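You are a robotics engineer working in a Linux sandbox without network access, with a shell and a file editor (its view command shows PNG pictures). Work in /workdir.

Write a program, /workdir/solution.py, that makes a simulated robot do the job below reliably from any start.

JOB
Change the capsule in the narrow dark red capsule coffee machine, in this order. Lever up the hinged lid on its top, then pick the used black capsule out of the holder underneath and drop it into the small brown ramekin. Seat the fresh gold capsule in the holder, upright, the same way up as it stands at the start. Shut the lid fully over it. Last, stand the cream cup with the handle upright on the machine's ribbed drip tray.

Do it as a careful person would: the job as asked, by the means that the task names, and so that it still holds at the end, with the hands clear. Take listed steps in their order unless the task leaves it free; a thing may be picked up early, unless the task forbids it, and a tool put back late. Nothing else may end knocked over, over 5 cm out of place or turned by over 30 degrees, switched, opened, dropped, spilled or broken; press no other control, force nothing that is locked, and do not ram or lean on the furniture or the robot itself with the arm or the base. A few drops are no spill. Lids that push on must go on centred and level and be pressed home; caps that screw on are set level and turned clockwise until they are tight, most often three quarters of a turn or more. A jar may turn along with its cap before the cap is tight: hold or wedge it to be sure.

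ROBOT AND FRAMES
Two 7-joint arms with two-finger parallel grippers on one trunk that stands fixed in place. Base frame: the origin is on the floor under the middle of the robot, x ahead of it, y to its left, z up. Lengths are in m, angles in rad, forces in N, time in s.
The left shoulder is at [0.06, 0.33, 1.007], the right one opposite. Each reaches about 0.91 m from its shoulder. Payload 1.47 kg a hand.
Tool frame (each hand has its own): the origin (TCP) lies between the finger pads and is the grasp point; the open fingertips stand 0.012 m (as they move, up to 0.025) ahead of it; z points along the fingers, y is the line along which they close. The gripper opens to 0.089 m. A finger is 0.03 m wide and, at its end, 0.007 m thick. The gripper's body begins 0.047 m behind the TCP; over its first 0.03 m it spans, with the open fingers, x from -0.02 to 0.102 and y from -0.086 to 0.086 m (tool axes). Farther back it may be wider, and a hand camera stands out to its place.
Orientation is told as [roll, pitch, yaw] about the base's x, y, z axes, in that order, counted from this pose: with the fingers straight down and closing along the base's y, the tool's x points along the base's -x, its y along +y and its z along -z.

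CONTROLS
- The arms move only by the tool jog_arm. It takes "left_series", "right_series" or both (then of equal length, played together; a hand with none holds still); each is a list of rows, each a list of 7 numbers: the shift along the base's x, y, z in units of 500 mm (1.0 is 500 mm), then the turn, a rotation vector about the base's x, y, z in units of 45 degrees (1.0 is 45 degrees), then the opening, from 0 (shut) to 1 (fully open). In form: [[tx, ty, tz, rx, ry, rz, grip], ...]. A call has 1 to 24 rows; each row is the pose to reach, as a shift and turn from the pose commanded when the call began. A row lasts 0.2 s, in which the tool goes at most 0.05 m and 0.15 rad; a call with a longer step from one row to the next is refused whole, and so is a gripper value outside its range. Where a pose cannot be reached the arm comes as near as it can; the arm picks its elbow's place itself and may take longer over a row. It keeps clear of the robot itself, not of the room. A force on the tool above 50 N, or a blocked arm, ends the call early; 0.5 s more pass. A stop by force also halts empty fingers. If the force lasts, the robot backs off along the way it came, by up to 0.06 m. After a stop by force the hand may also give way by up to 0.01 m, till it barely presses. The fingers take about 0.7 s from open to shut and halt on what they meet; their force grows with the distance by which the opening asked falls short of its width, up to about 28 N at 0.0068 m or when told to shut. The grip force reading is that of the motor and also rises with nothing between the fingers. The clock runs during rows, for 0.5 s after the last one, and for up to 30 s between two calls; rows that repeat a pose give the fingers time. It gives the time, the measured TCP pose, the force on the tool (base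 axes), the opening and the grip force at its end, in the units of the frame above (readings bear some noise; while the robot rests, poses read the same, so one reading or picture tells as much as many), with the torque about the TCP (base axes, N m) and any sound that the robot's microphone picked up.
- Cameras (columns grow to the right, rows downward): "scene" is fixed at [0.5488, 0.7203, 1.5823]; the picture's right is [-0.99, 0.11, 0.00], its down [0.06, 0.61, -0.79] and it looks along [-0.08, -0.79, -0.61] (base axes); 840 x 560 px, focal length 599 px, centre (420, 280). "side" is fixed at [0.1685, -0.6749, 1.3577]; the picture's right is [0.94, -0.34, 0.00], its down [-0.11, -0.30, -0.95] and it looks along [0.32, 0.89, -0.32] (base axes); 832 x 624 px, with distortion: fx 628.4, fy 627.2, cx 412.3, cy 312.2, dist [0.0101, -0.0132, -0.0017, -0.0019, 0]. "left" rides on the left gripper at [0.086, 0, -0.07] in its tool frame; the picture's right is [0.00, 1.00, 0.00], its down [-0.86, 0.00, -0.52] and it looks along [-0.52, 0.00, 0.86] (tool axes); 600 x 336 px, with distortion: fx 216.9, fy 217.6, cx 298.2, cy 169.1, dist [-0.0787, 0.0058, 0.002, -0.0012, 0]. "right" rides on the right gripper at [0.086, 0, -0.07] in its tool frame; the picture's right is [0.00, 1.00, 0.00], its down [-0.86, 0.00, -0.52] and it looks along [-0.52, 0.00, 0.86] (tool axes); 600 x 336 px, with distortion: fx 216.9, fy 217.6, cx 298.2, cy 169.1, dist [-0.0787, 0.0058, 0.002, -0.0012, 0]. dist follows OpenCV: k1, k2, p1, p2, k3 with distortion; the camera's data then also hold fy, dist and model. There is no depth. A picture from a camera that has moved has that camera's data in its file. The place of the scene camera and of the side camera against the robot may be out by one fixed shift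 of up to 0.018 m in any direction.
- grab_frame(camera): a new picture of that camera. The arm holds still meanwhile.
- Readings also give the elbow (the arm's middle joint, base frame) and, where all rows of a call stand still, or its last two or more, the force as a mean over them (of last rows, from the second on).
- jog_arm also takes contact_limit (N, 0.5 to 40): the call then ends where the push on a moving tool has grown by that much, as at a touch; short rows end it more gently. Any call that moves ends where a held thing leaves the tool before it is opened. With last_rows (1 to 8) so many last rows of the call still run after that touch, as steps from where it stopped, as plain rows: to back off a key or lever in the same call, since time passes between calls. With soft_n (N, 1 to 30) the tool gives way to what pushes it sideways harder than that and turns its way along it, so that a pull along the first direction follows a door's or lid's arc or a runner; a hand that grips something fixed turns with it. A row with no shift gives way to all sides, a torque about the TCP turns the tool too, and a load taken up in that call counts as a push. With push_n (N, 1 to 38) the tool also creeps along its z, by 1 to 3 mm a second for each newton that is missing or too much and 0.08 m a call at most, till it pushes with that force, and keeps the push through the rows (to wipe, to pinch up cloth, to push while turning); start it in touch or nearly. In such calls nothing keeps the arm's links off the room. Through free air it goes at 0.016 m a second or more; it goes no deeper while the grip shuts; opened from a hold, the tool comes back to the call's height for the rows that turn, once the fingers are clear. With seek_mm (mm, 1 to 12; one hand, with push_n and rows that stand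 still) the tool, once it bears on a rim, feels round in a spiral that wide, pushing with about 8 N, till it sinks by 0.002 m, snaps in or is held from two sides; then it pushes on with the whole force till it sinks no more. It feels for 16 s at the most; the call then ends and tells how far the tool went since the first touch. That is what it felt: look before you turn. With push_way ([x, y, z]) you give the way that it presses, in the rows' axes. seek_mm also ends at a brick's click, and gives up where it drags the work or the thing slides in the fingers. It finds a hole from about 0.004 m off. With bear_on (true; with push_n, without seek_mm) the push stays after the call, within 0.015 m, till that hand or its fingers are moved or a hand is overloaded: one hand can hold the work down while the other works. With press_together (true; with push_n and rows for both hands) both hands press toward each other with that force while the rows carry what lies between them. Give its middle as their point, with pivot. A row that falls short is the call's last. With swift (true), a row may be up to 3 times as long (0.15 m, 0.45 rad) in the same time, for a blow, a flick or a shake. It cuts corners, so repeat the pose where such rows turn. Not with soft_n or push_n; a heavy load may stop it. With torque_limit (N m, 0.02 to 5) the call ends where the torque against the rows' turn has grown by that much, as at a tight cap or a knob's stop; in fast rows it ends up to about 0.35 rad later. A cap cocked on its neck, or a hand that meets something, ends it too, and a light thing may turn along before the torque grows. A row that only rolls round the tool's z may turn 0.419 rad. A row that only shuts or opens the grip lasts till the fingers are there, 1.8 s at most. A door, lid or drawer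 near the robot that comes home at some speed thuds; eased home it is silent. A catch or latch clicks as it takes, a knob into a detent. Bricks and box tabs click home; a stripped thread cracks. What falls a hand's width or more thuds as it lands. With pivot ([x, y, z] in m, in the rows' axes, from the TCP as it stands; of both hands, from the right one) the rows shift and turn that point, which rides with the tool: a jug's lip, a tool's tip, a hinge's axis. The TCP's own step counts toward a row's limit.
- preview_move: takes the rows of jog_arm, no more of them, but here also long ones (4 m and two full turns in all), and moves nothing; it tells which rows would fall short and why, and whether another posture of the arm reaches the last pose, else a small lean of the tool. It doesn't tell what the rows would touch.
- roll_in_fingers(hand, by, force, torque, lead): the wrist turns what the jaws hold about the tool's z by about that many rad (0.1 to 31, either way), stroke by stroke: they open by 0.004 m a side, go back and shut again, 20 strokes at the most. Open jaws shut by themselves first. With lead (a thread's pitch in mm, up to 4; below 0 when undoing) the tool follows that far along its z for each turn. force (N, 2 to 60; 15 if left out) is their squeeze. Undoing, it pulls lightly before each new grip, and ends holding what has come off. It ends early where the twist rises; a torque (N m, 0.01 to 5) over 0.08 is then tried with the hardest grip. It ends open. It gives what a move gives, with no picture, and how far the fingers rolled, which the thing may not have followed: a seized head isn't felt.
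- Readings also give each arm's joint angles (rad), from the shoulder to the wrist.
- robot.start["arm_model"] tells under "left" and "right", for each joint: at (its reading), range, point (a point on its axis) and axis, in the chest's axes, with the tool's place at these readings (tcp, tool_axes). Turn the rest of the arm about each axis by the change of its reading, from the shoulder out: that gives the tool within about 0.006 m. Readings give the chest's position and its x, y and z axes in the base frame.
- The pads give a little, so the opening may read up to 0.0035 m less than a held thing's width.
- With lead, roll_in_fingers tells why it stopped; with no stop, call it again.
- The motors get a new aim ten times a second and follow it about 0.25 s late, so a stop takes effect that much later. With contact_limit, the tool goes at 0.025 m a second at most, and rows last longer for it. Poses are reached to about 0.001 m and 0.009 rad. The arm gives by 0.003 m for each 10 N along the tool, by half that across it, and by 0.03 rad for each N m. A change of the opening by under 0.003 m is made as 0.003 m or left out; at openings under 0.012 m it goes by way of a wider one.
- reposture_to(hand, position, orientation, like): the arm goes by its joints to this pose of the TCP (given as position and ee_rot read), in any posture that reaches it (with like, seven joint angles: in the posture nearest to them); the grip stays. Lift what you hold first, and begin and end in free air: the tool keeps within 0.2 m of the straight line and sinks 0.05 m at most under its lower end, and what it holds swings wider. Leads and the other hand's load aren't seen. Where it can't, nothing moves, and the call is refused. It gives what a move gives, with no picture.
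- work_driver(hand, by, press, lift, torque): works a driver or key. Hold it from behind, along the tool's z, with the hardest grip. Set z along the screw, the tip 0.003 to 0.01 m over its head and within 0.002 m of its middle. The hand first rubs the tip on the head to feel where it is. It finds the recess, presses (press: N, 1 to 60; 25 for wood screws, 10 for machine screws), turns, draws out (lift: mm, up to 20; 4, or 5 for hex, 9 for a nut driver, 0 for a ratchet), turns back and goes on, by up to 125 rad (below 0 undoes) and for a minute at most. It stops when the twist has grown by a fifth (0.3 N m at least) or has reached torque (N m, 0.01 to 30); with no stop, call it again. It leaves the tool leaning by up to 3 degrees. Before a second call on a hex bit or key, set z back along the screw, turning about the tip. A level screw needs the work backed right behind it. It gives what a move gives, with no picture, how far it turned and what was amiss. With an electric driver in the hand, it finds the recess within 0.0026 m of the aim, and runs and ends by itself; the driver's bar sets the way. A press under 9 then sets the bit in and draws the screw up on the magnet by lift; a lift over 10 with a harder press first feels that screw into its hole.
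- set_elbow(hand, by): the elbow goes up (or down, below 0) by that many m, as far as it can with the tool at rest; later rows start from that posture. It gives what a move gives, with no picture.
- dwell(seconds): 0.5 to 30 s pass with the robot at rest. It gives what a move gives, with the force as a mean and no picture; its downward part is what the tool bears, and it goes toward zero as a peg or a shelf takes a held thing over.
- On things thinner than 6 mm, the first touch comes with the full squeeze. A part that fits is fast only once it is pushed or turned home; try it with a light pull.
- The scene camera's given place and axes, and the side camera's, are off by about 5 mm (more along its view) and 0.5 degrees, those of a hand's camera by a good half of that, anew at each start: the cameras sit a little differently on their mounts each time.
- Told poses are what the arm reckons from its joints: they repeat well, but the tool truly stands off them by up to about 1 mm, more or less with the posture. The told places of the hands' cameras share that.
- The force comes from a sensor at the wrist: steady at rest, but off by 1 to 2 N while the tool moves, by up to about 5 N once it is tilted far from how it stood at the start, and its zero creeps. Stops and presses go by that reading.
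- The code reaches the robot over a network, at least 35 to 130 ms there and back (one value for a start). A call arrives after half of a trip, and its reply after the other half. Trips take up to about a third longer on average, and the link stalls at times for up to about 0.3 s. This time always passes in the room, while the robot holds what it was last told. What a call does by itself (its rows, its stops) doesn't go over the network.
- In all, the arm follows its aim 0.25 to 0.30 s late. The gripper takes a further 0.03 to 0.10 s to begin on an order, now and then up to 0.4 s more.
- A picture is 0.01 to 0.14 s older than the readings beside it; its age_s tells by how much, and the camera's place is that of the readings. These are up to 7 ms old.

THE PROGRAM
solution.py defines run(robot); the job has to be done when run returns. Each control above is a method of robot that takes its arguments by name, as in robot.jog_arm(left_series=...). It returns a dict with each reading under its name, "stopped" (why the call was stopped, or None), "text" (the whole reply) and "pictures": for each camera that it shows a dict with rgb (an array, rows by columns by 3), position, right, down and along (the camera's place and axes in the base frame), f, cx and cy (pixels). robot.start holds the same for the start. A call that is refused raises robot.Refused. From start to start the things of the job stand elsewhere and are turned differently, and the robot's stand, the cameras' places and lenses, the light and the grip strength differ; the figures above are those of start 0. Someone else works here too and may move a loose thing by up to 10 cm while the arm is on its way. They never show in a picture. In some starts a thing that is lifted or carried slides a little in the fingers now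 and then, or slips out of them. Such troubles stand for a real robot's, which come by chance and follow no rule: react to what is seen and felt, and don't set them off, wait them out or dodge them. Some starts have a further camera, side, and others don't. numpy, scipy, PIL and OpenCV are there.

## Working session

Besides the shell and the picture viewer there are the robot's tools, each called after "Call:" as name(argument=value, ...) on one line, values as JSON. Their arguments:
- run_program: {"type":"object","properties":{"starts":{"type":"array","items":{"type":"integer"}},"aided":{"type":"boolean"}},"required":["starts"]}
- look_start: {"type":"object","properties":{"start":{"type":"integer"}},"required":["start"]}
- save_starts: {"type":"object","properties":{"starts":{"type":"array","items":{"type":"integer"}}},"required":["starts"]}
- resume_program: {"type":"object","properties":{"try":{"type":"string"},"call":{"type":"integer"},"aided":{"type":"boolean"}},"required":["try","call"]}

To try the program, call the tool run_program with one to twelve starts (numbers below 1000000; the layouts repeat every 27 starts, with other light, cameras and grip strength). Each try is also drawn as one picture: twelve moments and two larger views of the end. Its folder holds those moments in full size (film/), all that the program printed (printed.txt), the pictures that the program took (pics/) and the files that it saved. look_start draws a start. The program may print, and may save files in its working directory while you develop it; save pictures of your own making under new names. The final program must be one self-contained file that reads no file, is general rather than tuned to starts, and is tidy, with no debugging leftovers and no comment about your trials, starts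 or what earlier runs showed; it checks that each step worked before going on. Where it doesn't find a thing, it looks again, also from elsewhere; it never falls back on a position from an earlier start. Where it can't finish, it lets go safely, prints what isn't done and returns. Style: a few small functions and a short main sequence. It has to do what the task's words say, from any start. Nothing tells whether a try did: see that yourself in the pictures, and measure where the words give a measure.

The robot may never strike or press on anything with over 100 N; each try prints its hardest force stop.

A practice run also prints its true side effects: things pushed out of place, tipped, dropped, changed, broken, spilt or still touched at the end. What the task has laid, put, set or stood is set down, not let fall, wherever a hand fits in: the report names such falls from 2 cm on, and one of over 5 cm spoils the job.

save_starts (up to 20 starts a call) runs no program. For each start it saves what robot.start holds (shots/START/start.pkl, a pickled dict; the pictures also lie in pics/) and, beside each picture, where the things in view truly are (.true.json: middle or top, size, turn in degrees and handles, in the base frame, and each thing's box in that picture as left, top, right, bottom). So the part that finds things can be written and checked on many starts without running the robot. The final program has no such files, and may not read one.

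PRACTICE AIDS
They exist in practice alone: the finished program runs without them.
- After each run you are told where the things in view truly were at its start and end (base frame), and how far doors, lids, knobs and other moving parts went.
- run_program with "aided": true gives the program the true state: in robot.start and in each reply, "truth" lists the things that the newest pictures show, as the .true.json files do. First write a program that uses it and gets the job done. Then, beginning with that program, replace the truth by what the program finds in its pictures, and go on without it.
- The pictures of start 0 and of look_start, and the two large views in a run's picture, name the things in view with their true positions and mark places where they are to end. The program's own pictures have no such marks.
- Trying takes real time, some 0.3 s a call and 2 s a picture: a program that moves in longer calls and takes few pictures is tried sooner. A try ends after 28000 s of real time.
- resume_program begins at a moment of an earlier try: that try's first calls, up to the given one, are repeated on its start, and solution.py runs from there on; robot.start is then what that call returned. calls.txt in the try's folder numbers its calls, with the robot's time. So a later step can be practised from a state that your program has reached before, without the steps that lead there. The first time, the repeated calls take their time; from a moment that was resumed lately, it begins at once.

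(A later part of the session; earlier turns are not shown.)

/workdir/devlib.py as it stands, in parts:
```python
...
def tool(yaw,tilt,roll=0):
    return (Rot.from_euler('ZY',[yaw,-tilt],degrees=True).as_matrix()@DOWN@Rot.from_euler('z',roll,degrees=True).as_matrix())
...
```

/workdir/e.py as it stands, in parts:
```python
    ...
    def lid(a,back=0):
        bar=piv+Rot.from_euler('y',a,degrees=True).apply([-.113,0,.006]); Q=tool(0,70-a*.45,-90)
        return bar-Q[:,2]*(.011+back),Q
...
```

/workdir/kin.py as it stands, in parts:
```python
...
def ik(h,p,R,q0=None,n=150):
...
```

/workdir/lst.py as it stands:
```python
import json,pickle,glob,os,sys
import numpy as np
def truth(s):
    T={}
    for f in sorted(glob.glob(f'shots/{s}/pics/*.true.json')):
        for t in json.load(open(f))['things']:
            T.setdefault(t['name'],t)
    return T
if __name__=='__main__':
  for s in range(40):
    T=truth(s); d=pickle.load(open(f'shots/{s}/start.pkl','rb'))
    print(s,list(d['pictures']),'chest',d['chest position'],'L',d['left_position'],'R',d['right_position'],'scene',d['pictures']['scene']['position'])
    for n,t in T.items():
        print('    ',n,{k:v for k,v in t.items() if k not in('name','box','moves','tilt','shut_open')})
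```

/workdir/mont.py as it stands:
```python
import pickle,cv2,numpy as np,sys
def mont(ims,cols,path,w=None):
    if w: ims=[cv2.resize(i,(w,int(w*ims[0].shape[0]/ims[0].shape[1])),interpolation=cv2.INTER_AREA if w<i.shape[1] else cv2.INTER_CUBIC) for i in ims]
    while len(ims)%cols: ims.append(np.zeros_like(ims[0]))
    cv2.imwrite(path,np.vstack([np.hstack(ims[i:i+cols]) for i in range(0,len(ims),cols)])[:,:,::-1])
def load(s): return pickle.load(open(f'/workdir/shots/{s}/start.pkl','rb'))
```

View /workdir/v/a.png

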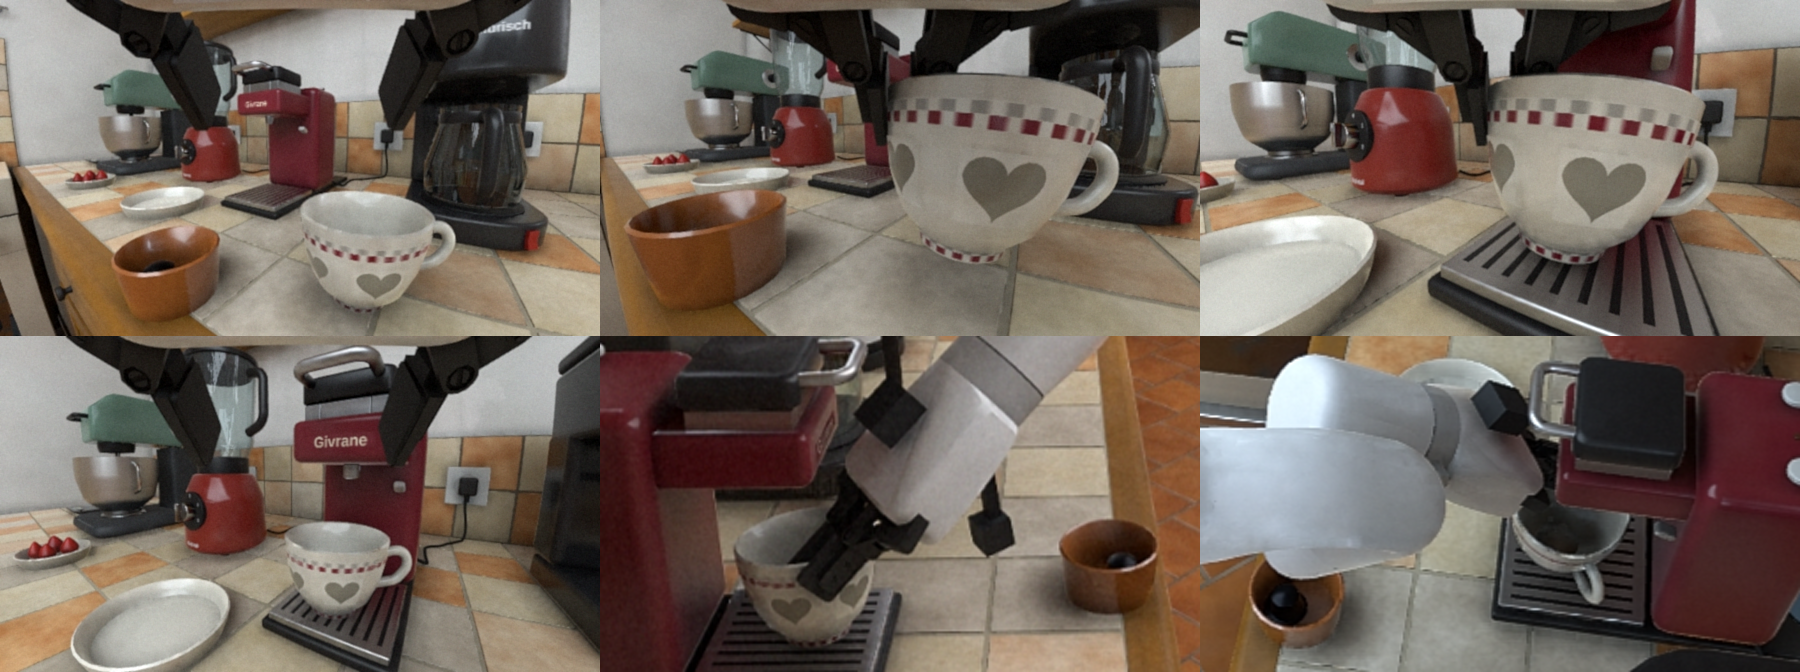

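```bash
cd /workdir
cat > t.py <<'E'
from kin import *
np.set_printoptions(precision=2,suppress=True,linewidth=200)
# wrist distance limits
for tilt in (0,15,30,50):
  for z in (.93,1.1):
    out=[]
    for x in np.arange(.2,.95,.04):
        R=tool(-20,tilt);p=np.array([x,-.33,z]);q,e=ik('right',p,R,n=300)
        W=p-.247*R[:,2]-[.06,-.33,1.007]
        if e<1e-3: out.append((round(float(x),2),round(float(np.linalg.norm(W)),3),round(float(q[3]),2),round(float(q[1]),2)))
    print(tilt,z,out[:3],out[-1])
for h,s in(('left',1),('right',-1)):
    print(ik(h,np.array([.33,.28*s,1.25]),tool(15*s,0)))
E
python3 t.py
```

```text
0 0.93 [(0.2, 0.22, 2.99, -1.43), (0.24, 0.248, 2.93, -1.18), (0.28, 0.278, 2.86, -0.96)] (0.76, 0.72, 0.57, 1.04)
0 1.1 [(0.2, 0.368, 2.42, -1.16), (0.24, 0.385, 2.39, -1.03), (0.28, 0.405, 2.34, -0.89)] (0.68, 0.707, 0.7, 0.68)
15 0.93 [(0.2, 0.182, 3.12, -1.85), (0.24, 0.202, 3.09, -1.56), (0.28, 0.228, 3.03, -1.27)] (0.8, 0.699, 0.97, 0.86)
15 1.1 [(0.2, 0.342, 2.53, -1.37), (0.24, 0.353, 2.52, -1.24), (0.28, 0.369, 2.49, -1.11)] (0.76, 0.721, 0.55, 0.81)
30 0.93 [(0.32, 0.203, 3.15, -1.31), (0.36, 0.233, 3.06, -0.99), (0.4, 0.266, 2.95, -0.74)] (0.88, 0.718, 0.59, 1.13)
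30 1.1 [(0.2, 0.311, 2.66, -1.58), (0.24, 0.316, 2.67, -1.47), (0.28, 0.327, 2.66, -1.33)] (0.8, 0.697, 0.99, 0.62)
50 0.93 [(0.4, 0.193, 3.15, -0.88), (0.44, 0.228, 2.99, -0.73), (0.48, 0.264, 2.82, -0.71)] (0.92, 0.69, 0.85, 1.1)
50 1.1 [(0.2, 0.263, 2.83, -1.87), (0.24, 0.26, 2.87, -1.78), (0.28, 0.263, 2.89, -1.64)] (0.88, 0.693, 0.95, 0.77)
(array([ 0.73, -0.51, -0.3 ,  1.64, -0.16,  1.99, -2.48]), np.float64(2.898587557598331e-06))
(array([ 0.38, -0.48, -0.11,  1.64, -0.05,  1.97, -2.62]), np.float64(1.2403915112615425e-05))
```

```bash
cd /workdir && ls && cat devlib.py geo.py kin.py mont.py lst.py
```

```text
devlib.py
e.py
geo.py
kin.py
lst.py
mont.py
pics
runs
shots
solution.py
start0
t.py
tab.py
v
import numpy as np, cv2, pickle, time, os
from scipy.spatial.transform import Rotation as Rot
np.set_printoptions(precision=4,suppress=True,linewidth=200)
DOWN=np.diag([-1.,1,-1])
def tool(yaw,tilt,roll=0):
    return (Rot.from_euler('ZY',[yaw,-tilt],degrees=True).as_matrix()@DOWN@Rot.from_euler('z',roll,degrees=True).as_matrix())
class Arm:
    def __init__(s,robot,side):
        s.robot,s.side=robot,side; s.read(robot.start); s.p,s.R=s.mp,s.mR; s.grip=min(1,s.gap/.089)
    def read(s,r):
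        s.last=r; s.mp=np.array(r[s.side+'_position']); s.mR=Rot.from_euler('xyz',r[s.side+'_ee_rot']).as_matrix()@DOWN
        s.gap=r[s.side+'_finger_gap']; s.F=np.array(r[s.side+'_ft_force'])
    def go(s,*way,step=.045,turn=.14,verbose=True,**kw):
        poses=[];p,R,g=s.p,s.R,s.grip
        for w in way:
            p1=p if w[0] is None else np.array(w[0],float); R1=R if len(w)<2 or w[1] is None else w[1]; g1=g if len(w)<3 else w[2]
            rv=Rot.from_matrix(R1@R.T).as_rotvec(); n=max(1,int(np.ceil(max(np.linalg.norm(p1-p)/step,np.linalg.norm(rv)/turn))))
            for k in range(1,n+1): poses.append((p+(p1-p)*k/n,Rot.from_rotvec(rv*k/n).as_matrix()@R,g1))
            p,R,g=p1,R1,g1
        for i in range(0,len(poses),24):
            ch=poses[i:i+24]
            rows=[[*map(float,(p-s.p)/.5),*map(float,Rot.from_matrix(R@s.R.T).as_rotvec()/(np.pi/4)),float(g)] for p,R,g in ch]
            r=s.robot.jog_arm(**{s.side+'_series':rows},**kw); s.read(r); s.p,s.R,s.grip=ch[-1]
            e=s.mp-s.p
            if verbose: print(s.side,'t',r['t'],'p',s.mp,'err',np.round(e*1000,1),np.round(np.degrees(Rot.from_matrix(s.mR@s.R.T).magnitude()),1),'F',s.F,'gap',s.gap,r[s.side+'_gripper_force'],'q',np.round(r[s.side+'_joint angles'],2),str(r["stopped"])[:40],[l[:100] for l in r["text"].split("\n") if not l.startswith(("left_","right_","chest","t:","left j","right j","stopped"))])
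            if r["stopped"] or np.linalg.norm(e)>.03:
                s.p,s.R=s.mp,s.mR
                if r['stopped']: return r
        return r
N=[0]
def shot(robot,cam,name):
    r=robot.grab_frame(camera=cam); p=dict(r['pictures'][cam]); p['truth']=r.get('truth'); p['reply']={k:v for k,v in r.items() if k not in('pictures','truth')}
    pickle.dump(p,open(f'{name}.pkl','wb')); return p
def T(r): return {t['name']:t for t in r['truth']}
import numpy as np,cv2
def proj(c,P):
    P=np.asarray(P,float).reshape(-1,3)-np.array(c['position'])
    R=np.array([c['right'],c['down'],c['along']]); q=P@R.T
    x,y=q[:,0]/q[:,2],q[:,1]/q[:,2]
    if 'dist' in c:
        k1,k2,p1,p2,k3=c['dist']; r=x*x+y*y; g=1+k1*r+k2*r*r+k3*r**3
        x,y=x*g+2*p1*x*y+p2*(r+2*x*x),y*g+p1*(r+2*y*y)+2*p2*x*y
    return np.c_[c['f']*x+c['cx'],c.get('fy',c['f'])*y+c['cy']]
def ray(c,px):
    K=np.array([[c['f'],0,c['cx']],[0,c.get('fy',c['f']),c['cy']],[0,0,1]])
    n=cv2.undistortPointsIter(np.asarray(px,float).reshape(-1,1,2),K,np.array(c.get('dist',[0]*5),float),None,None,(3,30,1e-9)).reshape(-1,2)
    return np.c_[n,np.ones(len(n))]@np.array([c['right'],c['down'],c['along']])
def onplane(c,px,ax,val):
    d=ray(c,px);o=np.array(c['position']);return o+d*((val-o[ax])/d[:,ax])[:,None]
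def ortho(c,o,ex,ey,w,h,res):
    "picture resampled on plane; o top-left"
    X,Y=np.meshgrid(np.arange(int(w/res))*res,np.arange(int(h/res))*res)
    P=np.array(o)+X[...,None]*np.array(ex)+Y[...,None]*np.array(ey)
    p=proj(c,P).reshape(*X.shape,2).astype(np.float32)
    return cv2.remap(c['rgb'],p[...,0],p[...,1],cv2.INTER_CUBIC)
def grid(im,res,x0,y0,sx=1,sy=-1,step=0.02):
    im=im.copy();h,w=im.shape[:2]
    ov=im.copy()
    for k in range(-200,200):
        x=int(round((k*step-x0)*sx/res)); y=int(round((k*step-y0)*sy/res))
        if 0<=x<w: cv2.line(ov,(x,0),(x,h),(0,255,255),1); cv2.putText(im,f'{k*step*1000:.0f}',(x+1,12),0,.38,(255,255,0),1);cv2.putText(ov,f'{k*step*1000:.0f}',(x+1,12),0,.38,(255,255,0),1)
        if 0<=y<h: cv2.line(ov,(0,y),(w,y),(0,255,255),1); cv2.putText(im,f'{k*step*1000:.0f}',(1,y-1),0,.38,(255,255,0),1);cv2.putText(ov,f'{k*step*1000:.0f}',(1,y-1),0,.38,(255,255,0),1)
    return cv2.addWeighted(im,.7,ov,.3,0)
import numpy as np,pickle
from scipy.spatial.transform import Rotation as Rot
from scipy.optimize import least_squares
M=pickle.load(open('/workdir/shots/0/start.pkl','rb'))['arm_model']
R0=np.diag([-1.,1,-1])
def tool(yaw,tilt,roll=0):
    "tilt>0: fingers point forward along azimuth yaw; roll about tool z (deg)"
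    return (Rot.from_euler('ZY',[yaw,-tilt],degrees=True).as_matrix()@R0@Rot.from_euler('z',roll,degrees=True).as_matrix())
def fk(h,q,all=False):
    m=M[h];R=np.eye(3);t=np.zeros(3);pts=[];ax=[]
    for i in range(7):
        a=np.array(m['axis'][i]);p=np.array(m['point'][i])
        pts.append(R@p+t+[0,0,1.007]);ax.append(R@a)
        r=Rot.from_rotvec(a/np.linalg.norm(a)*(q[i]-m['at'][i])).as_matrix()
        t=t+R@(p-r@p);R=R@r
    P=R@np.array(m['tcp'])+t+[0,0,1.007];Q=R@np.array(m['tool_axes']).T
    return (P,Q,np.array(pts),np.array(ax)) if all else (P,Q)
def ik(h,p,R,q0=None,n=150):
    m=M[h];q=np.array(m['at'] if q0 is None else q0,float);lo,hi=np.array(m['range']).T
    for _ in range(n):
        P,Q,pts,ax=fk(h,q,True)
        e=np.r_[p-P,.3*Rot.from_matrix(R@Q.T).as_rotvec()]
        if np.linalg.norm(e)<2e-4:break
        J=np.vstack([np.cross(ax,P-pts).T,.3*ax.T])
        d=J.T@np.linalg.solve(J@J.T+3e-4*np.eye(6),e)
        q=np.clip(q+d/max(1,np.abs(d).max()/.2),lo,hi)
    return q,np.linalg.norm(e)
if __name__=='__main__':
    np.set_printoptions(precision=2,suppress=True)
    for h,p in [('left',[.735,.04,1.10]),('left',[.735,.14,1.10]),('left',[.685,.04,1.10]),('left',[.735,.04,1.16]),('left',[.57,-.25,.9]),('left',[.756,-.042,.9]),('left',[.482,-.204,.9]),('right',[.65,.14,.93])]:
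        for yaw in (0,-20,-40) if h=='left' else (0,20,40):
            print(h,p,yaw,[(t,round(float(ik(h,np.array(p),tool(yaw,t))[1])*1000)) for t in (0,10,20,30,40,50)], ik(h,np.array(p),tool(yaw,30))[0])
import pickle,cv2,numpy as np,sys
def mont(ims,cols,path,w=None):
    if w: ims=[cv2.resize(i,(w,int(w*ims[0].shape[0]/ims[0].shape[1])),interpolation=cv2.INTER_AREA if w<i.shape[1] else cv2.INTER_CUBIC) for i in ims]
    while len(ims)%cols: ims.append(np.zeros_like(ims[0]))
    cv2.imwrite(path,np.vstack([np.hstack(ims[i:i+cols]) for i in range(0,len(ims),cols)])[:,:,::-1])
def load(s): return pickle.load(open(f'/workdir/shots/{s}/start.pkl','rb'))
import json,pickle,glob,os,sys
import numpy as np
def truth(s):
    T={}
    for f in sorted(glob.glob(f'shots/{s}/pics/*.true.json')):
        for t in json.load(open(f))['things']:
            T.setdefault(t['name'],t)
    return T
if __name__=='__main__':
  for s in range(40):
    T=truth(s); d=pickle.load(open(f'shots/{s}/start.pkl','rb'))
    print(s,list(d['pictures']),'chest',d['chest position'],'L',d['left_position'],'R',d['right_position'],'scene',d['pictures']['scene']['position'])
    for n,t in T.items():
        print('    ',n,{k:v for k,v in t.items() if k not in('name','box','moves','tilt','shut_open')})
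```

```bash
cd /workdir && ls runs runs/00[6-8]* && cat e.py && cat shots/1/pics/000_scene.true.json | head -c 4000
```

```text
runs:
003_start1
004_start1
005_start1
006_start1
007_start1
008_start1

runs/006_start1:
calls.txt
film
film.png
m1.pkl
m2.pkl
m3.pkl
pics
printed.txt
s0.pkl
s1.pkl
s2.pkl
solution.py

runs/007_start1:
calls.txt
film
film.png
g0.pkl
g1.pkl
g2.pkl
g3.pkl
g4.pkl
m0.pkl
m1.pkl
m2.pkl
m3.pkl
m4.pkl
m5.pkl
pics
printed.txt
solution.py

runs/008_start1:
c0.pkl
c1.pkl
c2.pkl
c3.pkl
c4.pkl
c5.pkl
calls.txt
film
film.png
pics
printed.txt
s0.pkl
s1.pkl
solution.py
def cup(r): return [(t['centre'],t['tilt'],t['yaw'],t['foot_top_z']) for t in r['truth'] if t['name']=='breakfast cup']
def run(robot):
    H=np.array([.637,.092,1.065]); L=Arm(robot,'left'); R=Arm(robot,'right')
    piv=H+[.043,0,.027]
    def lid(a,back=0):
        bar=piv+Rot.from_euler('y',a,degrees=True).apply([-.113,0,.006]); Q=tool(0,70-a*.45,-90)
        return bar-Q[:,2]*(.011+back),Q
    L.go((H+[-.08,0,.16],tool(0,34)),(*lid(80,.04),.35),(*lid(80),.35),(*lid(80),0),verbose=False)
    r=L.go(*[lid(a) for a in range(76,9,-6)]);print(T(r)['capsule machine lid']['now'])
    for a in range(8,-13,-2):
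        r=L.go(lid(a),verbose=False); print(a,T(r)['capsule machine lid']['now'],L.F,np.round((L.mp-L.p)*1e3,1),L.gap,[l[:100] for l in r["text"].split("\n") if not l.startswith(("left_","right_","chest","t:","left j","right j"))])
    for a in (-4,0,2,4):
        r=L.go(lid(a),verbose=False); print(a,T(r)['capsule machine lid']['now'],L.F)
    L.go(lid(0),(*lid(0),.35),verbose=False); L.go(lid(0,.06),([.42,.3,1.25],tool(0,20)),verbose=False)
    c=np.array([.470,-.123,.937]); Q=tool(30,50); e=lambda a:np.array([np.cos(np.radians(a)),np.sin(np.radians(a)),0])
    off=.045*e(120)-.008*e(30)+[0,0,-.002]
    R.go(([.4,-.2,1.12],tool(10,20),1),(c+off+[-.04,-.02,.08],Q,1)); shot(robot,'right','c0')
    R.go((None,None,.35),(c+off+[0,0,.04],),(c+off,)); shot(robot,'right','c1'); F0=R.F
    R.go((None,None,0)); r=R.go((c+off+[0,0,.03],),step=.01); p=shot(robot,'right','c2'); print(cup(p),R.F-F0,r['right_torque'])
    t=H*[1,1,0]+[-.02,0,.957]
    R.go((t+off+[-.10,-.06,.012],),(t+off+[0,0,.012],),step=.02);p=shot(robot,'right','c3'); print(cup(p)); shot(robot,'side','s0');shot(robot,'scene','s1')
    R.go((t+off+[0,0,-.012],),step=.002,contact_limit=3);p=shot(robot,'right','c4'); print(cup(p))
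    R.go((None,None,.3)); R.go((R.p-.06*Q[:,2],),step=.015);R.go((R.p-.06*Q[:,2],None,1));p=shot(robot,'right','c5'); print(cup(p))
{"time_s": 0.0, "things": [{"name": "capsule machine lid", "centre": [0.623, 0.09, 1.097], "handles": [[0.565, 0.09, 1.098]], "moves": "turns", "axis": [0.0, 1.0, 0.0], "pivot": [0.678, 0.09, 1.092], "now": -0.0, "shut_open": [0.0, 80.0], "box": [502, 229, 592, 293]}, {"name": "ramekin", "centre": [0.391, 0.012, 0.881], "size": [0.082, 0.082, 0.042], "yaw": 68.0, "tilt": 0, "foot_top_z": [0.86, 0.902], "box": [347, 336, 402, 393]}, {"name": "coffee capsule", "centre": [0.46, 0.235, 0.877], "size": [0.037, 0.035, 0.027], "yaw": 180.0, "tilt": 0, "foot_top_z": [0.864, 0.891], "box": [428, 251, 449, 273]}, {"name": "capsule holder", "top": [0.635, 0.09, 1.065], "size": [0.044, 0.044], "yaw": -90.0}, {"name": "breakfast cup", "centre": [0.479, -0.139, 0.898], "size": [0.132, 0.095, 0.077], "yaw": -61.0, "tilt": 0, "foot_top_z": [0.86, 0.937], "box": [375, 408, 450, 506]}, {"name": "capsule machine drip tray", "top": [0.622, 0.09, 0.88], "size": [0.1, 0.11], "yaw": -90.0}]}
```

View /workdir/start0/pics/000_scene.png

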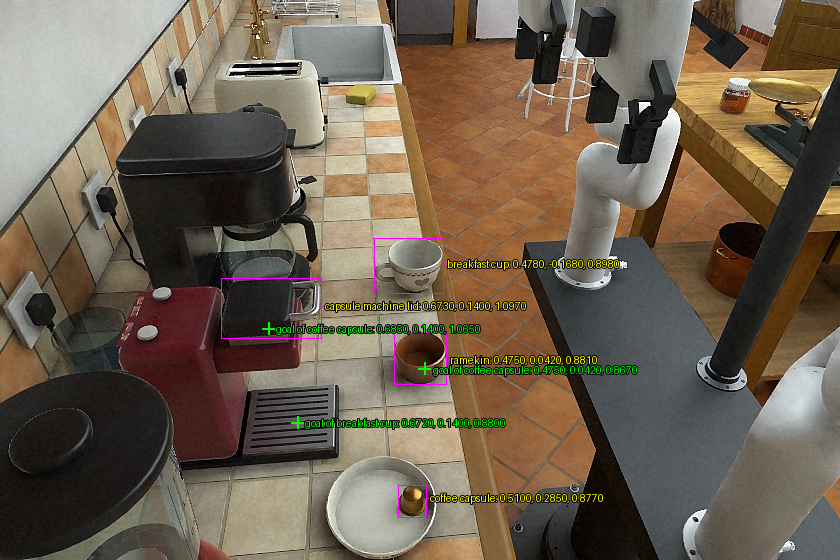

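View /workdir/start0/pics/000_side.png

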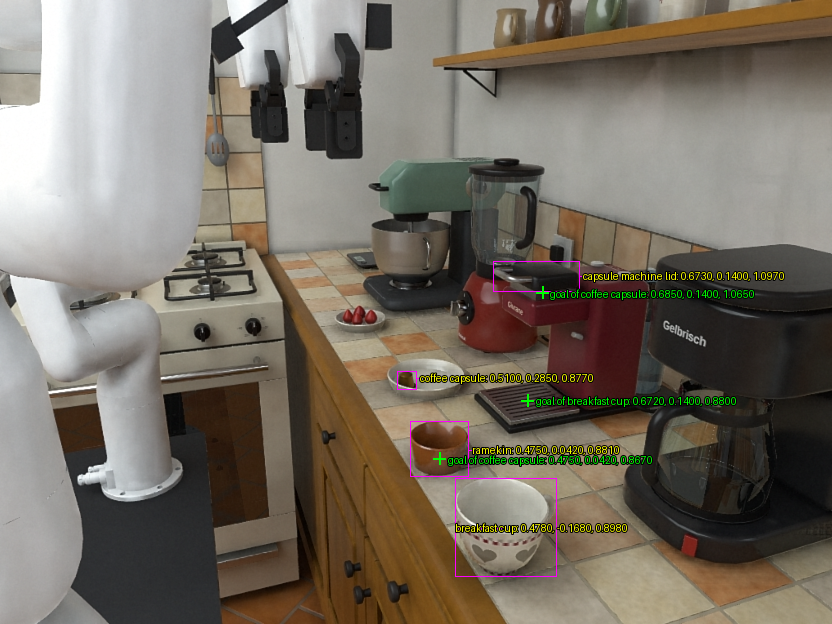

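```bash
cd /workdir && for i in 006 007; do echo == $i; sed -n '/^def T(r)/,$p' runs/${i}_start1/solution.py; cat runs/${i}_start1/printed.txt | cut -c1-260; done; cat tab.py; python3 tab.py
```

```text
== 006
def T(r): return {t['name']:t for t in r['truth']}
def run(robot):
    t=T(robot.start); H=np.array(t['capsule holder']['top']); L=Arm(robot,'left'); R=Arm(robot,'right')
    piv=H+[.043,0,.027]
    Q=tool(35,45); tip=H+[-.04,-.03,-.185]
    R.go(([.3,-.25,1.25],),(tip+[-.12,-.08,.12]-Q[:,2]*.025,Q,0),(tip+[0,0,.012]-Q[:,2]*.025+[0,0,.011],),verbose=False)
    R.go((R.p-[0,0,.025],),step=.003,contact_limit=4)
    R.go((None,),(None,),(None,),(None,),(None,),(None,),(None,),(None,),push_n=25,push_way=[0,0,-1],bear_on=True)
    def lid(a,back=0):
        bar=piv+Rot.from_euler('y',a,degrees=True).apply([-.113,0,.006]); Q=tool(0,80-a*.55,-90)
        return bar-Q[:,2]*(.011+back),Q
    L.go((H+[-.2,0.03,.15],tool(0,40,0)),(*lid(0,.06),.35),(*lid(0),.35),(*lid(0),0))
    for a in range(2,21,2):
        r=L.go(lid(a),verbose=False); print(a,T(r)['capsule machine lid']['now'],L.F,np.round((L.mp-L.p)*1e3,1),r['right_ft_force'],[l[:100] for l in r["text"].split("\n") if not l.startswith(("left_","right_","chest","t:","left j","right j"))])
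    shot(robot,'scene','s0')
    for a in range(30,81,10):
        r=L.go(lid(a-5),lid(a),verbose=False); print(a,T(r)['capsule machine lid']['now'],L.F,np.round((L.mp-L.p)*1e3,1))
    R.read(r); R.p=R.mp
    R.go((R.p+[0,0,.03],),(tip+[-.14,-.1,.12],),([.3,-.3,1.15],))
    L.go((*lid(80),.35)); L.go(lid(80,.05)); shot(robot,'side','s1');shot(robot,'scene','s2')
    L.go((H+[-.1,0,.12],tool(0,25,0),1))
    r=L.go((H+[-.05,0,.1],tool(0,10,0),1)); shot(robot,'left','m1')
    r=L.go((H+[-.03,0,.08],tool(0,15,0),1)); p=shot(robot,'left','m2')
    r=L.go((H+[-.03,0,.05],tool(0,30,0),1)); p=shot(robot,'left','m3')
right t 5.9 p [0.581  0.05   0.9076] err [ 0.5  0.1 11.9] 0.0 F [ 0.9 -0.8 -0.7] gap 0.0 22.0 q [ 0.68  0.37 -0.13  2.13 -0.43 -0.16 -2.72] stopped in row 8 (right hand): the force []
right t 8.2 p [0.5808 0.0499 0.9074] err [-0.2 -0.1 -0.2] 1.3 F [-10.7  -9.8  25. ] gap 0.0 22.2 q [ 0.72  0.38 -0.18  2.14 -0.43 -0.2  -2.71] None []
left t 13.7 p [0.5533 0.0897 1.1008] err [-0.9 -0.3  0.9] 0.2 F [-1.1 -0.5  0.8] gap 0.0096 27.9 q [-0.98 -1.04  1.24  2.52 -0.41 -0.37 -0.24] None []
2 0.0 [-0.3 -0.5 -8.1] [-1.  -0.3 -3. ] [-10.8, -9.7, 25.2] []
4 0.1 [  0.5   0.1 -18.2] [-0.4  1.  -6.8] [-8.8, -7.6, 24.3] []
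6 0.1 [ -0.8   0.5 -22.8] [ -0.5   1.4 -10.6] [-8.4, -6.9, 24.2] []
8 0.1 [ -0.1   1.8 -28.3] [ -0.4   1.7 -14.3] [-7.6, -6.1, 23.9] []
10 12.3 [ 5.9  3.7 -1.1] [1.5 2.  5. ] [-7.0, -5.5, 23.8] []
12 13.8 [ 2.9  1.8 -1.8] [1.6 2.2 4.2] [-6.0, -5.4, 24.0] []
14 15.4 [ 4.   2.1 -3.3] [1.4 2.4 3.3] [-6.4, -5.6, 24.1] []
16 17.7 [ 4.4  1.8 -2.7] [1.7 2.2 4. ] [-6.3, -5.6, 24.1] []
18 19.5 [ 4.6  1.4 -3.3] [1.6 2.4 3.4] [-5.6, -5.1, 23.7] []
20 21.4 [ 4.5  1.8 -3.3] [1.5 2.3 3.2] [-6.1, -5.4, 23.9] []
30 31.1 [ 2.2  1.5 -3.8] [1.5 2.2 2.5]
40 40.5 [ 1.4  1.7 -3.2] [0.8 2.2 1.6]
50 50.3 [-0.5  2.9 -2.2] [0.6 2.3 1.4]
60 60.4 [-1.   3.1 -2.2] [0.8 2.4 1.5]
70 69.9 [-1.5  3.2 -1. ] [0.1 2.3 1.4]
80 80.0 [-2.3  3.3 -1. ] [0.4 2.1 1.6]
right t 31.6 p [ 0.2975 -0.3014  1.1279] err [ -2.5  -1.4 -22.1] 0.1 F [ 0.1 -0.9 -1.2] gap 0.0 22.2 q [ 0.98 -1.74 -0.41  2.69 -0.61  1.37 -3.  ] None []
left t 33.4 p [0.6582 0.0919 1.2148] err [0.4 1.9 1.6] 0.7 F [ 0.1 -0.4  0. ] gap 0.0312 0.0 q [-0.27  0.29  0.93  1.31 -0.61  1.14 -0.9 ] None []
left t 34.5 p [0.6286 0.0895 1.2539] err [ 0.2 -0.5  0.2] 0.3 F [ 0.1 -0.4  0. ] gap 0.0312 0.0 q [-0.28  0.23  0.95  1.26 -0.56  1.23 -0.91] None []
left t 37.6 p [0.5354 0.0901 1.1844] err [ 0.4  0.1 -0.6] 0.3 F [ 0.2 -0.5  0. ] gap 0.0888 0.0 q [-0.42 -0.14  0.9   1.66 -0.1   1.19 -2.63] None []
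left t 38.6 p [0.5846 0.0892 1.1657] err [-0.4 -0.8  0.7] 0.2 F [-0.5 -0.1  0.4] gap 0.0888 0.1 q [-0.18  0.42  0.96  1.12 -0.45  1.61 -2.49] None []
left t 39.5 p [0.6047 0.0899 1.1457] err [-0.3 -0.1  0.7] 0.3 F [ 0.2 -0.3  0.2] gap 0.0888 0.0 q [-0.27  0.4   1.    1.26 -0.49  1.46 -2.47] None []
left t 40.6 p [0.6049 0.0912 1.1142] err [-0.1  1.2 -0.8] 0.3 F [ 0.   0.1 -0.4] gap 0.0888 0.1 q [-0.52  0.09  1.05  1.74 -0.41  0.93 -2.45] None []
== 007
def T(r): return {t['name']:t for t in r['truth']}
def caps(r): return [(t['centre'],t['tilt'],t['foot_top_z']) for t in r['truth'] if t['name']=='coffee capsule']
def run(robot):
    H=np.array([.637,.092,0]); L=Arm(robot,'left')
    Q=tool(0,30)
    L.go((H+[-.02,0,1.135],Q,.45),(H+[-.0015,0,1.12],),verbose=False); shot(robot,'left','m0')
    L.go((H+[-.0015,0,1.10],),step=.002,contact_limit=2)
    L.go((L.p+[0,0,.001],)); L.go((None,None,0)); shot(robot,'left','m1')
    L.go((L.p+[0,0,.03],),step=.01); p=shot(robot,'left','m2'); print(caps(p))
    ram=np.array([.391,.012,.86])
    L.go((H+[-.15,0,1.14],),(ram+[0,0,.15],tool(-10,10))); p=shot(robot,'left','m3'); print(caps(p))
    L.go((ram+[0,0,.06],)); p=shot(robot,'left','m4'); print(caps(p))
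    L.go((None,None,.42));L.go((ram+[0,0,.15],)); p=shot(robot,'left','m5'); print(caps(p))
    g=np.array([.46,.235,.864])
    L.go((g+[-.04,0,.12],Q,1)); shot(robot,'left','g0')
    L.go((g+[-.0015,0,.045],Q,1)); shot(robot,'left','g1')
    L.go((None,None,.45),(None,None,0));L.go((L.p+[0,0,.02],),step=.01); p=shot(robot,'left','g2'); print(caps(p))
    L.go((g+[0,0,.2],),(H+[-.14,0,1.14],),(H+[-.0015,0,1.135],)); p=shot(robot,'left','g3'); print(caps(p))
    L.go((H+[-.0015,0,1.105],),step=.002,contact_limit=2)
    L.go((None,None,.45));L.go((H+[-.02,0,1.135],)); p=shot(robot,'left','g4'); print(caps(p))
left t 44.3 p [0.6357 0.0911 1.1073] err [ 0.2 -0.9  7.3] 0.1 F [ 0.2 -0.1  0.4] gap 0.0396 0.1 q [-0.43  0.24  1.01  1.64 -0.56  0.96 -2.4 ] stopped in row 9 (left hand): the force  []
left t 45.1 p [0.6366 0.0915 1.1079] err [ 0.9  0.4 -0.4] 0.0 F [ 0.2 -0.4  0. ] gap 0.0396 0.1 q [-0.43  0.25  1.01  1.63 -0.56  0.97 -2.4 ] None []
left t 46.1 p [0.6366 0.0915 1.108 ] err [ 0.9  0.4 -0.3] 0.0 F [ 0.3 -0.2  0.3] gap 0.0243 27.9 q [-0.43  0.25  1.01  1.63 -0.56  0.97 -2.4 ] None []
left t 47.6 p [0.636  0.0916 1.1383] err [0.3 0.5 0. ] 0.1 F [ 0.1 -0.2 -0.1] gap 0.0243 27.9 q [-0.41  0.25  1.01  1.54 -0.55  1.05 -2.43] None []
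[([0.637, 0.091, 1.109], 0, [1.095, 1.122]), ([0.46, 0.235, 0.877], 0, [0.864, 0.891])]
left t 50.1 p [0.391  0.0121 1.0093] err [ 0.   0.1 -0.7] 0.2 F [0.  0.  0.1] gap 0.0243 28.2 q [-0.28 -0.32  0.99  2.13  0.21  1.04 -2.7 ] None []
[([0.382, 0.014, 0.981], 20, [0.962, 1.0]), ([0.46, 0.235, 0.877], 0, [0.864, 0.891])]
left t 51.5 p [0.3911 0.0127 0.9195] err [ 0.1  0.7 -0.5] 0.4 F [ 0.  -0.1 -0.2] gap 0.0243 28.1 q [-0.37 -0.18  1.15  2.31  0.1   0.76 -2.6 ] None []
[([0.382, 0.014, 0.891], 20, [0.872, 0.911]), ([0.46, 0.235, 0.877], 0, [0.864, 0.891])]
left t 53.0 p [0.391  0.0127 0.9195] err [ 0.   0.7 -0.5] 0.4 F [ 0.  -0.1 -0.1] gap 0.0372 0.1 q [-0.37 -0.18  1.15  2.31  0.1   0.76 -2.6 ] None []
left t 54.2 p [0.3911 0.0123 1.0102] err [0.1 0.3 0.2] 0.5 F [ 0.3 -0.3  0. ] gap 0.0372 0.1 q [-0.29 -0.33  0.99  2.14  0.22  1.04 -2.72] None []
[([0.383, 0.016, 0.877], 0, [0.864, 0.891]), ([0.46, 0.235, 0.877], 0, [0.864, 0.891])]
left t 56.2 p [0.4196 0.2352 0.984 ] err [-0.4  0.2  0. ] 0.3 F [-0.1 -0.4  0. ] gap 0.0888 0.0 q [ 0.13 -0.72  0.2   2.79 -0.05  0.55 -2.8 ] None []
left t 57.3 p [0.4585 0.2349 0.9088] err [ 0.  -0.1 -0.2] 0.4 F [ 0.  -0.5 -0.1] gap 0.0888 0.1 q [-0.02 -0.38  0.29  2.8  -0.18  0.2  -2.7 ] None []
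left t 59.0 p [0.4585 0.235  0.9089] err [ 0.   0.  -0.1] 0.4 F [-0.1 -0.3  0.2] gap 0.0237 27.7 q [-0.02 -0.38  0.29  2.81 -0.18  0.2  -2.7 ] None []
left t 60.2 p [0.4591 0.2355 0.9286] err [ 0.6  0.5 -0.4] 0.4 F [ 0.  -0.3 -0.2] gap 0.0237 27.7 q [ 0.03 -0.43  0.24  2.78 -0.15  0.28 -2.74] None []
[([0.461, 0.236, 0.898], 0, [0.884, 0.911])]
left t 63.4 p [0.6366 0.0921 1.1345] err [ 1.1  0.1 -0.5] 0.4 F [ 0.  -0.5 -0.3] gap 0.0225 28.1 q [ 0.08  0.16  0.43  1.57 -0.37  0.98 -2.52] None []
[([0.638, 0.092, 1.102], 1, [1.088, 1.116])]
left t 67.1 p [0.6361 0.0922 1.1112] err [0.6 0.2 6.2] 0.4 F [0.  0.  0.3] gap 0.0225 27.8 q [ 0.07  0.15  0.42  1.64 -0.38  0.92 -2.5 ] stopped in row 15 (left hand): the force []
left t 68.1 p [0.6361 0.0922 1.1111] err [ 0.   0.  -0.1] 0.0 F [-0.1 -0.2 -0.1] gap 0.0399 0.1 q [ 0.07  0.15  0.42  1.64 -0.38  0.92 -2.5 ] None []
left t 69.0 p [0.6161 0.0926 1.1345] err [-0.9  0.6 -0.5] 0.0 F [ 0.1 -0.2 -0.1] gap 0.0399 0.1 q [ 0.07  0.09  0.43  1.65 -0.34  0.96 -2.52] None []
[([0.638, 0.092, 1.078], 0, [1.065, 1.092])]
from lst import *
from mont import *
for s in range(27):
    T=truth(s); h=np.array(T['capsule holder']['top']); yaw=np.radians(T['capsule holder']['yaw']+90)
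    R=np.array([[np.cos(yaw),np.sin(yaw)],[-np.sin(yaw),np.cos(yaw)]])
    f=lambda n:np.round(R@(np.array(T[n]['centre'])[:2]-h[:2]),3)
    print(s,h[:2],round(np.degrees(yaw)),'ram',f('ramekin'),'cup',f('breakfast cup'),T['breakfast cup']['yaw']-round(np.degrees(yaw)),'cap',f('coffee capsule'))
ims=[]
for s in [0,1,11,23,15,20,35,9]:
  for c in ['scene','side']:
    T={t['name']:t for t in json.load(open(f'shots/{s}/pics/000_{c}.true.json'))['things']}
    if 'capsule machine lid' not in T: continue
    b=T['capsule machine lid']['box']; cx=(b[0]+b[2])//2; cy=(b[1]+b[3])//2+45
    im=load(s)['pictures'][c]['rgb']
    ims.append(cv2.resize(cv2.getRectSubPix(im,(220,220),(cx,cy)),(480,480),interpolation=cv2.INTER_CUBIC))
mont(ims[:12],4,'v/a.png')
0 [0.685 0.14 ] 0 ram [-0.21  -0.098] cup [-0.207 -0.308] 11.0 cap [-0.175  0.145]
1 [0.635 0.09 ] 0 ram [-0.244 -0.078] cup [-0.156 -0.229] -61.0 cap [-0.175  0.145]
2 [0.685 0.04 ] 0 ram [-0.247 -0.092] cup [-0.153 -0.409] 112.0 cap [-0.175  0.145]
3 [0.685 0.04 ] 0 ram [-0.099 -0.176] cup [-0.189 -0.308] 6.0 cap [-0.175  0.145]
4 [0.635 0.14 ] 0 ram [-0.219 -0.066] cup [-0.104 -0.476] -78.0 cap [-0.175  0.145]
5 [0.735 0.09 ] 0 ram [-0.205 -0.047] cup [-0.133 -0.481] -166.0 cap [-0.175  0.145]
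6 [0.685 0.14 ] 0 ram [-0.214 -0.037] cup [-0.226 -0.371] -25.0 cap [-0.175  0.145]
7 [0.685 0.04 ] 0 ram [-0.115 -0.29 ] cup [-0.242 -0.412] 107.0 cap [-0.175  0.145]
8 [0.685 0.09 ] 0 ram [-0.155 -0.059] cup [-0.18 -0.36] 129.0 cap [-0.175  0.145]
9 [0.685 0.09 ] 0 ram [-0.247 -0.089] cup [-0.154 -0.514] 119.0 cap [-0.175  0.145]
10 [0.635 0.09 ] 0 ram [-0.089 -0.162] cup [-0.196 -0.46 ] -134.0 cap [-0.175  0.145]
11 [0.635 0.14 ] 0 ram [-0.222 -0.084] cup [-0.163 -0.454] -57.0 cap [-0.175  0.145]
12 [0.685 0.04 ] 0 ram [-0.097 -0.164] cup [-0.226 -0.168] -110.0 cap [-0.175  0.145]
13 [0.685 0.14 ] 0 ram [-0.182 -0.179] cup [-0.194 -0.463] 15.0 cap [-0.175  0.145]
14 [0.685 0.09 ] 0 ram [-0.191 -0.022] cup [-0.136 -0.488] -143.0 cap [-0.175  0.145]
15 [0.635 0.09 ] 0 ram [-0.243 -0.001] cup [-0.158 -0.351] 83.0 cap [-0.175  0.145]
16 [ 0.619 -0.421] -45 ram [-0.158 -0.158] cup [-0.233 -0.409] -13.0 cap [-0.175  0.146]
17 [0.685 0.14 ] 0 ram [-0.23  -0.041] cup [-0.205 -0.456] -150.0 cap [-0.175  0.145]
18 [0.685 0.09 ] 0 ram [-0.153 -0.123] cup [-0.187 -0.507] 115.0 cap [-0.175  0.145]
19 [0.685 0.09 ] 0 ram [-0.198 -0.169] cup [-0.198 -0.432] 32.0 cap [-0.175  0.145]
20 [0.685 0.14 ] 0 ram [-0.149 -0.168] cup [-0.164 -0.332] -66.0 cap [-0.175  0.145]
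21 [0.735 0.09 ] 0 ram [-0.207 -0.072] cup [-0.208 -0.413] 156.0 cap [-0.175  0.145]
22 [0.735 0.04 ] 0 ram [-0.253 -0.244] cup [-0.246 -0.44 ] -74.0 cap [-0.175  0.145]
23 [0.735 0.09 ] 0 ram [ 0.021 -0.132] cup [-0.218 -0.269] 165.0 cap [-0.175  0.145]
24 [0.735 0.14 ] 0 ram [-0.166 -0.135] cup [-0.17  -0.461] 178.0 cap [-0.175  0.145]
25 [0.735 0.04 ] 0 ram [-0.155 -0.03 ] cup [-0.174 -0.304] -98.0 cap [-0.175  0.145]
26 [0.685 0.14 ] 0 ram [-0.153 -0.168] cup [-0.162 -0.376] -86.0 cap [-0.175  0.145]
```

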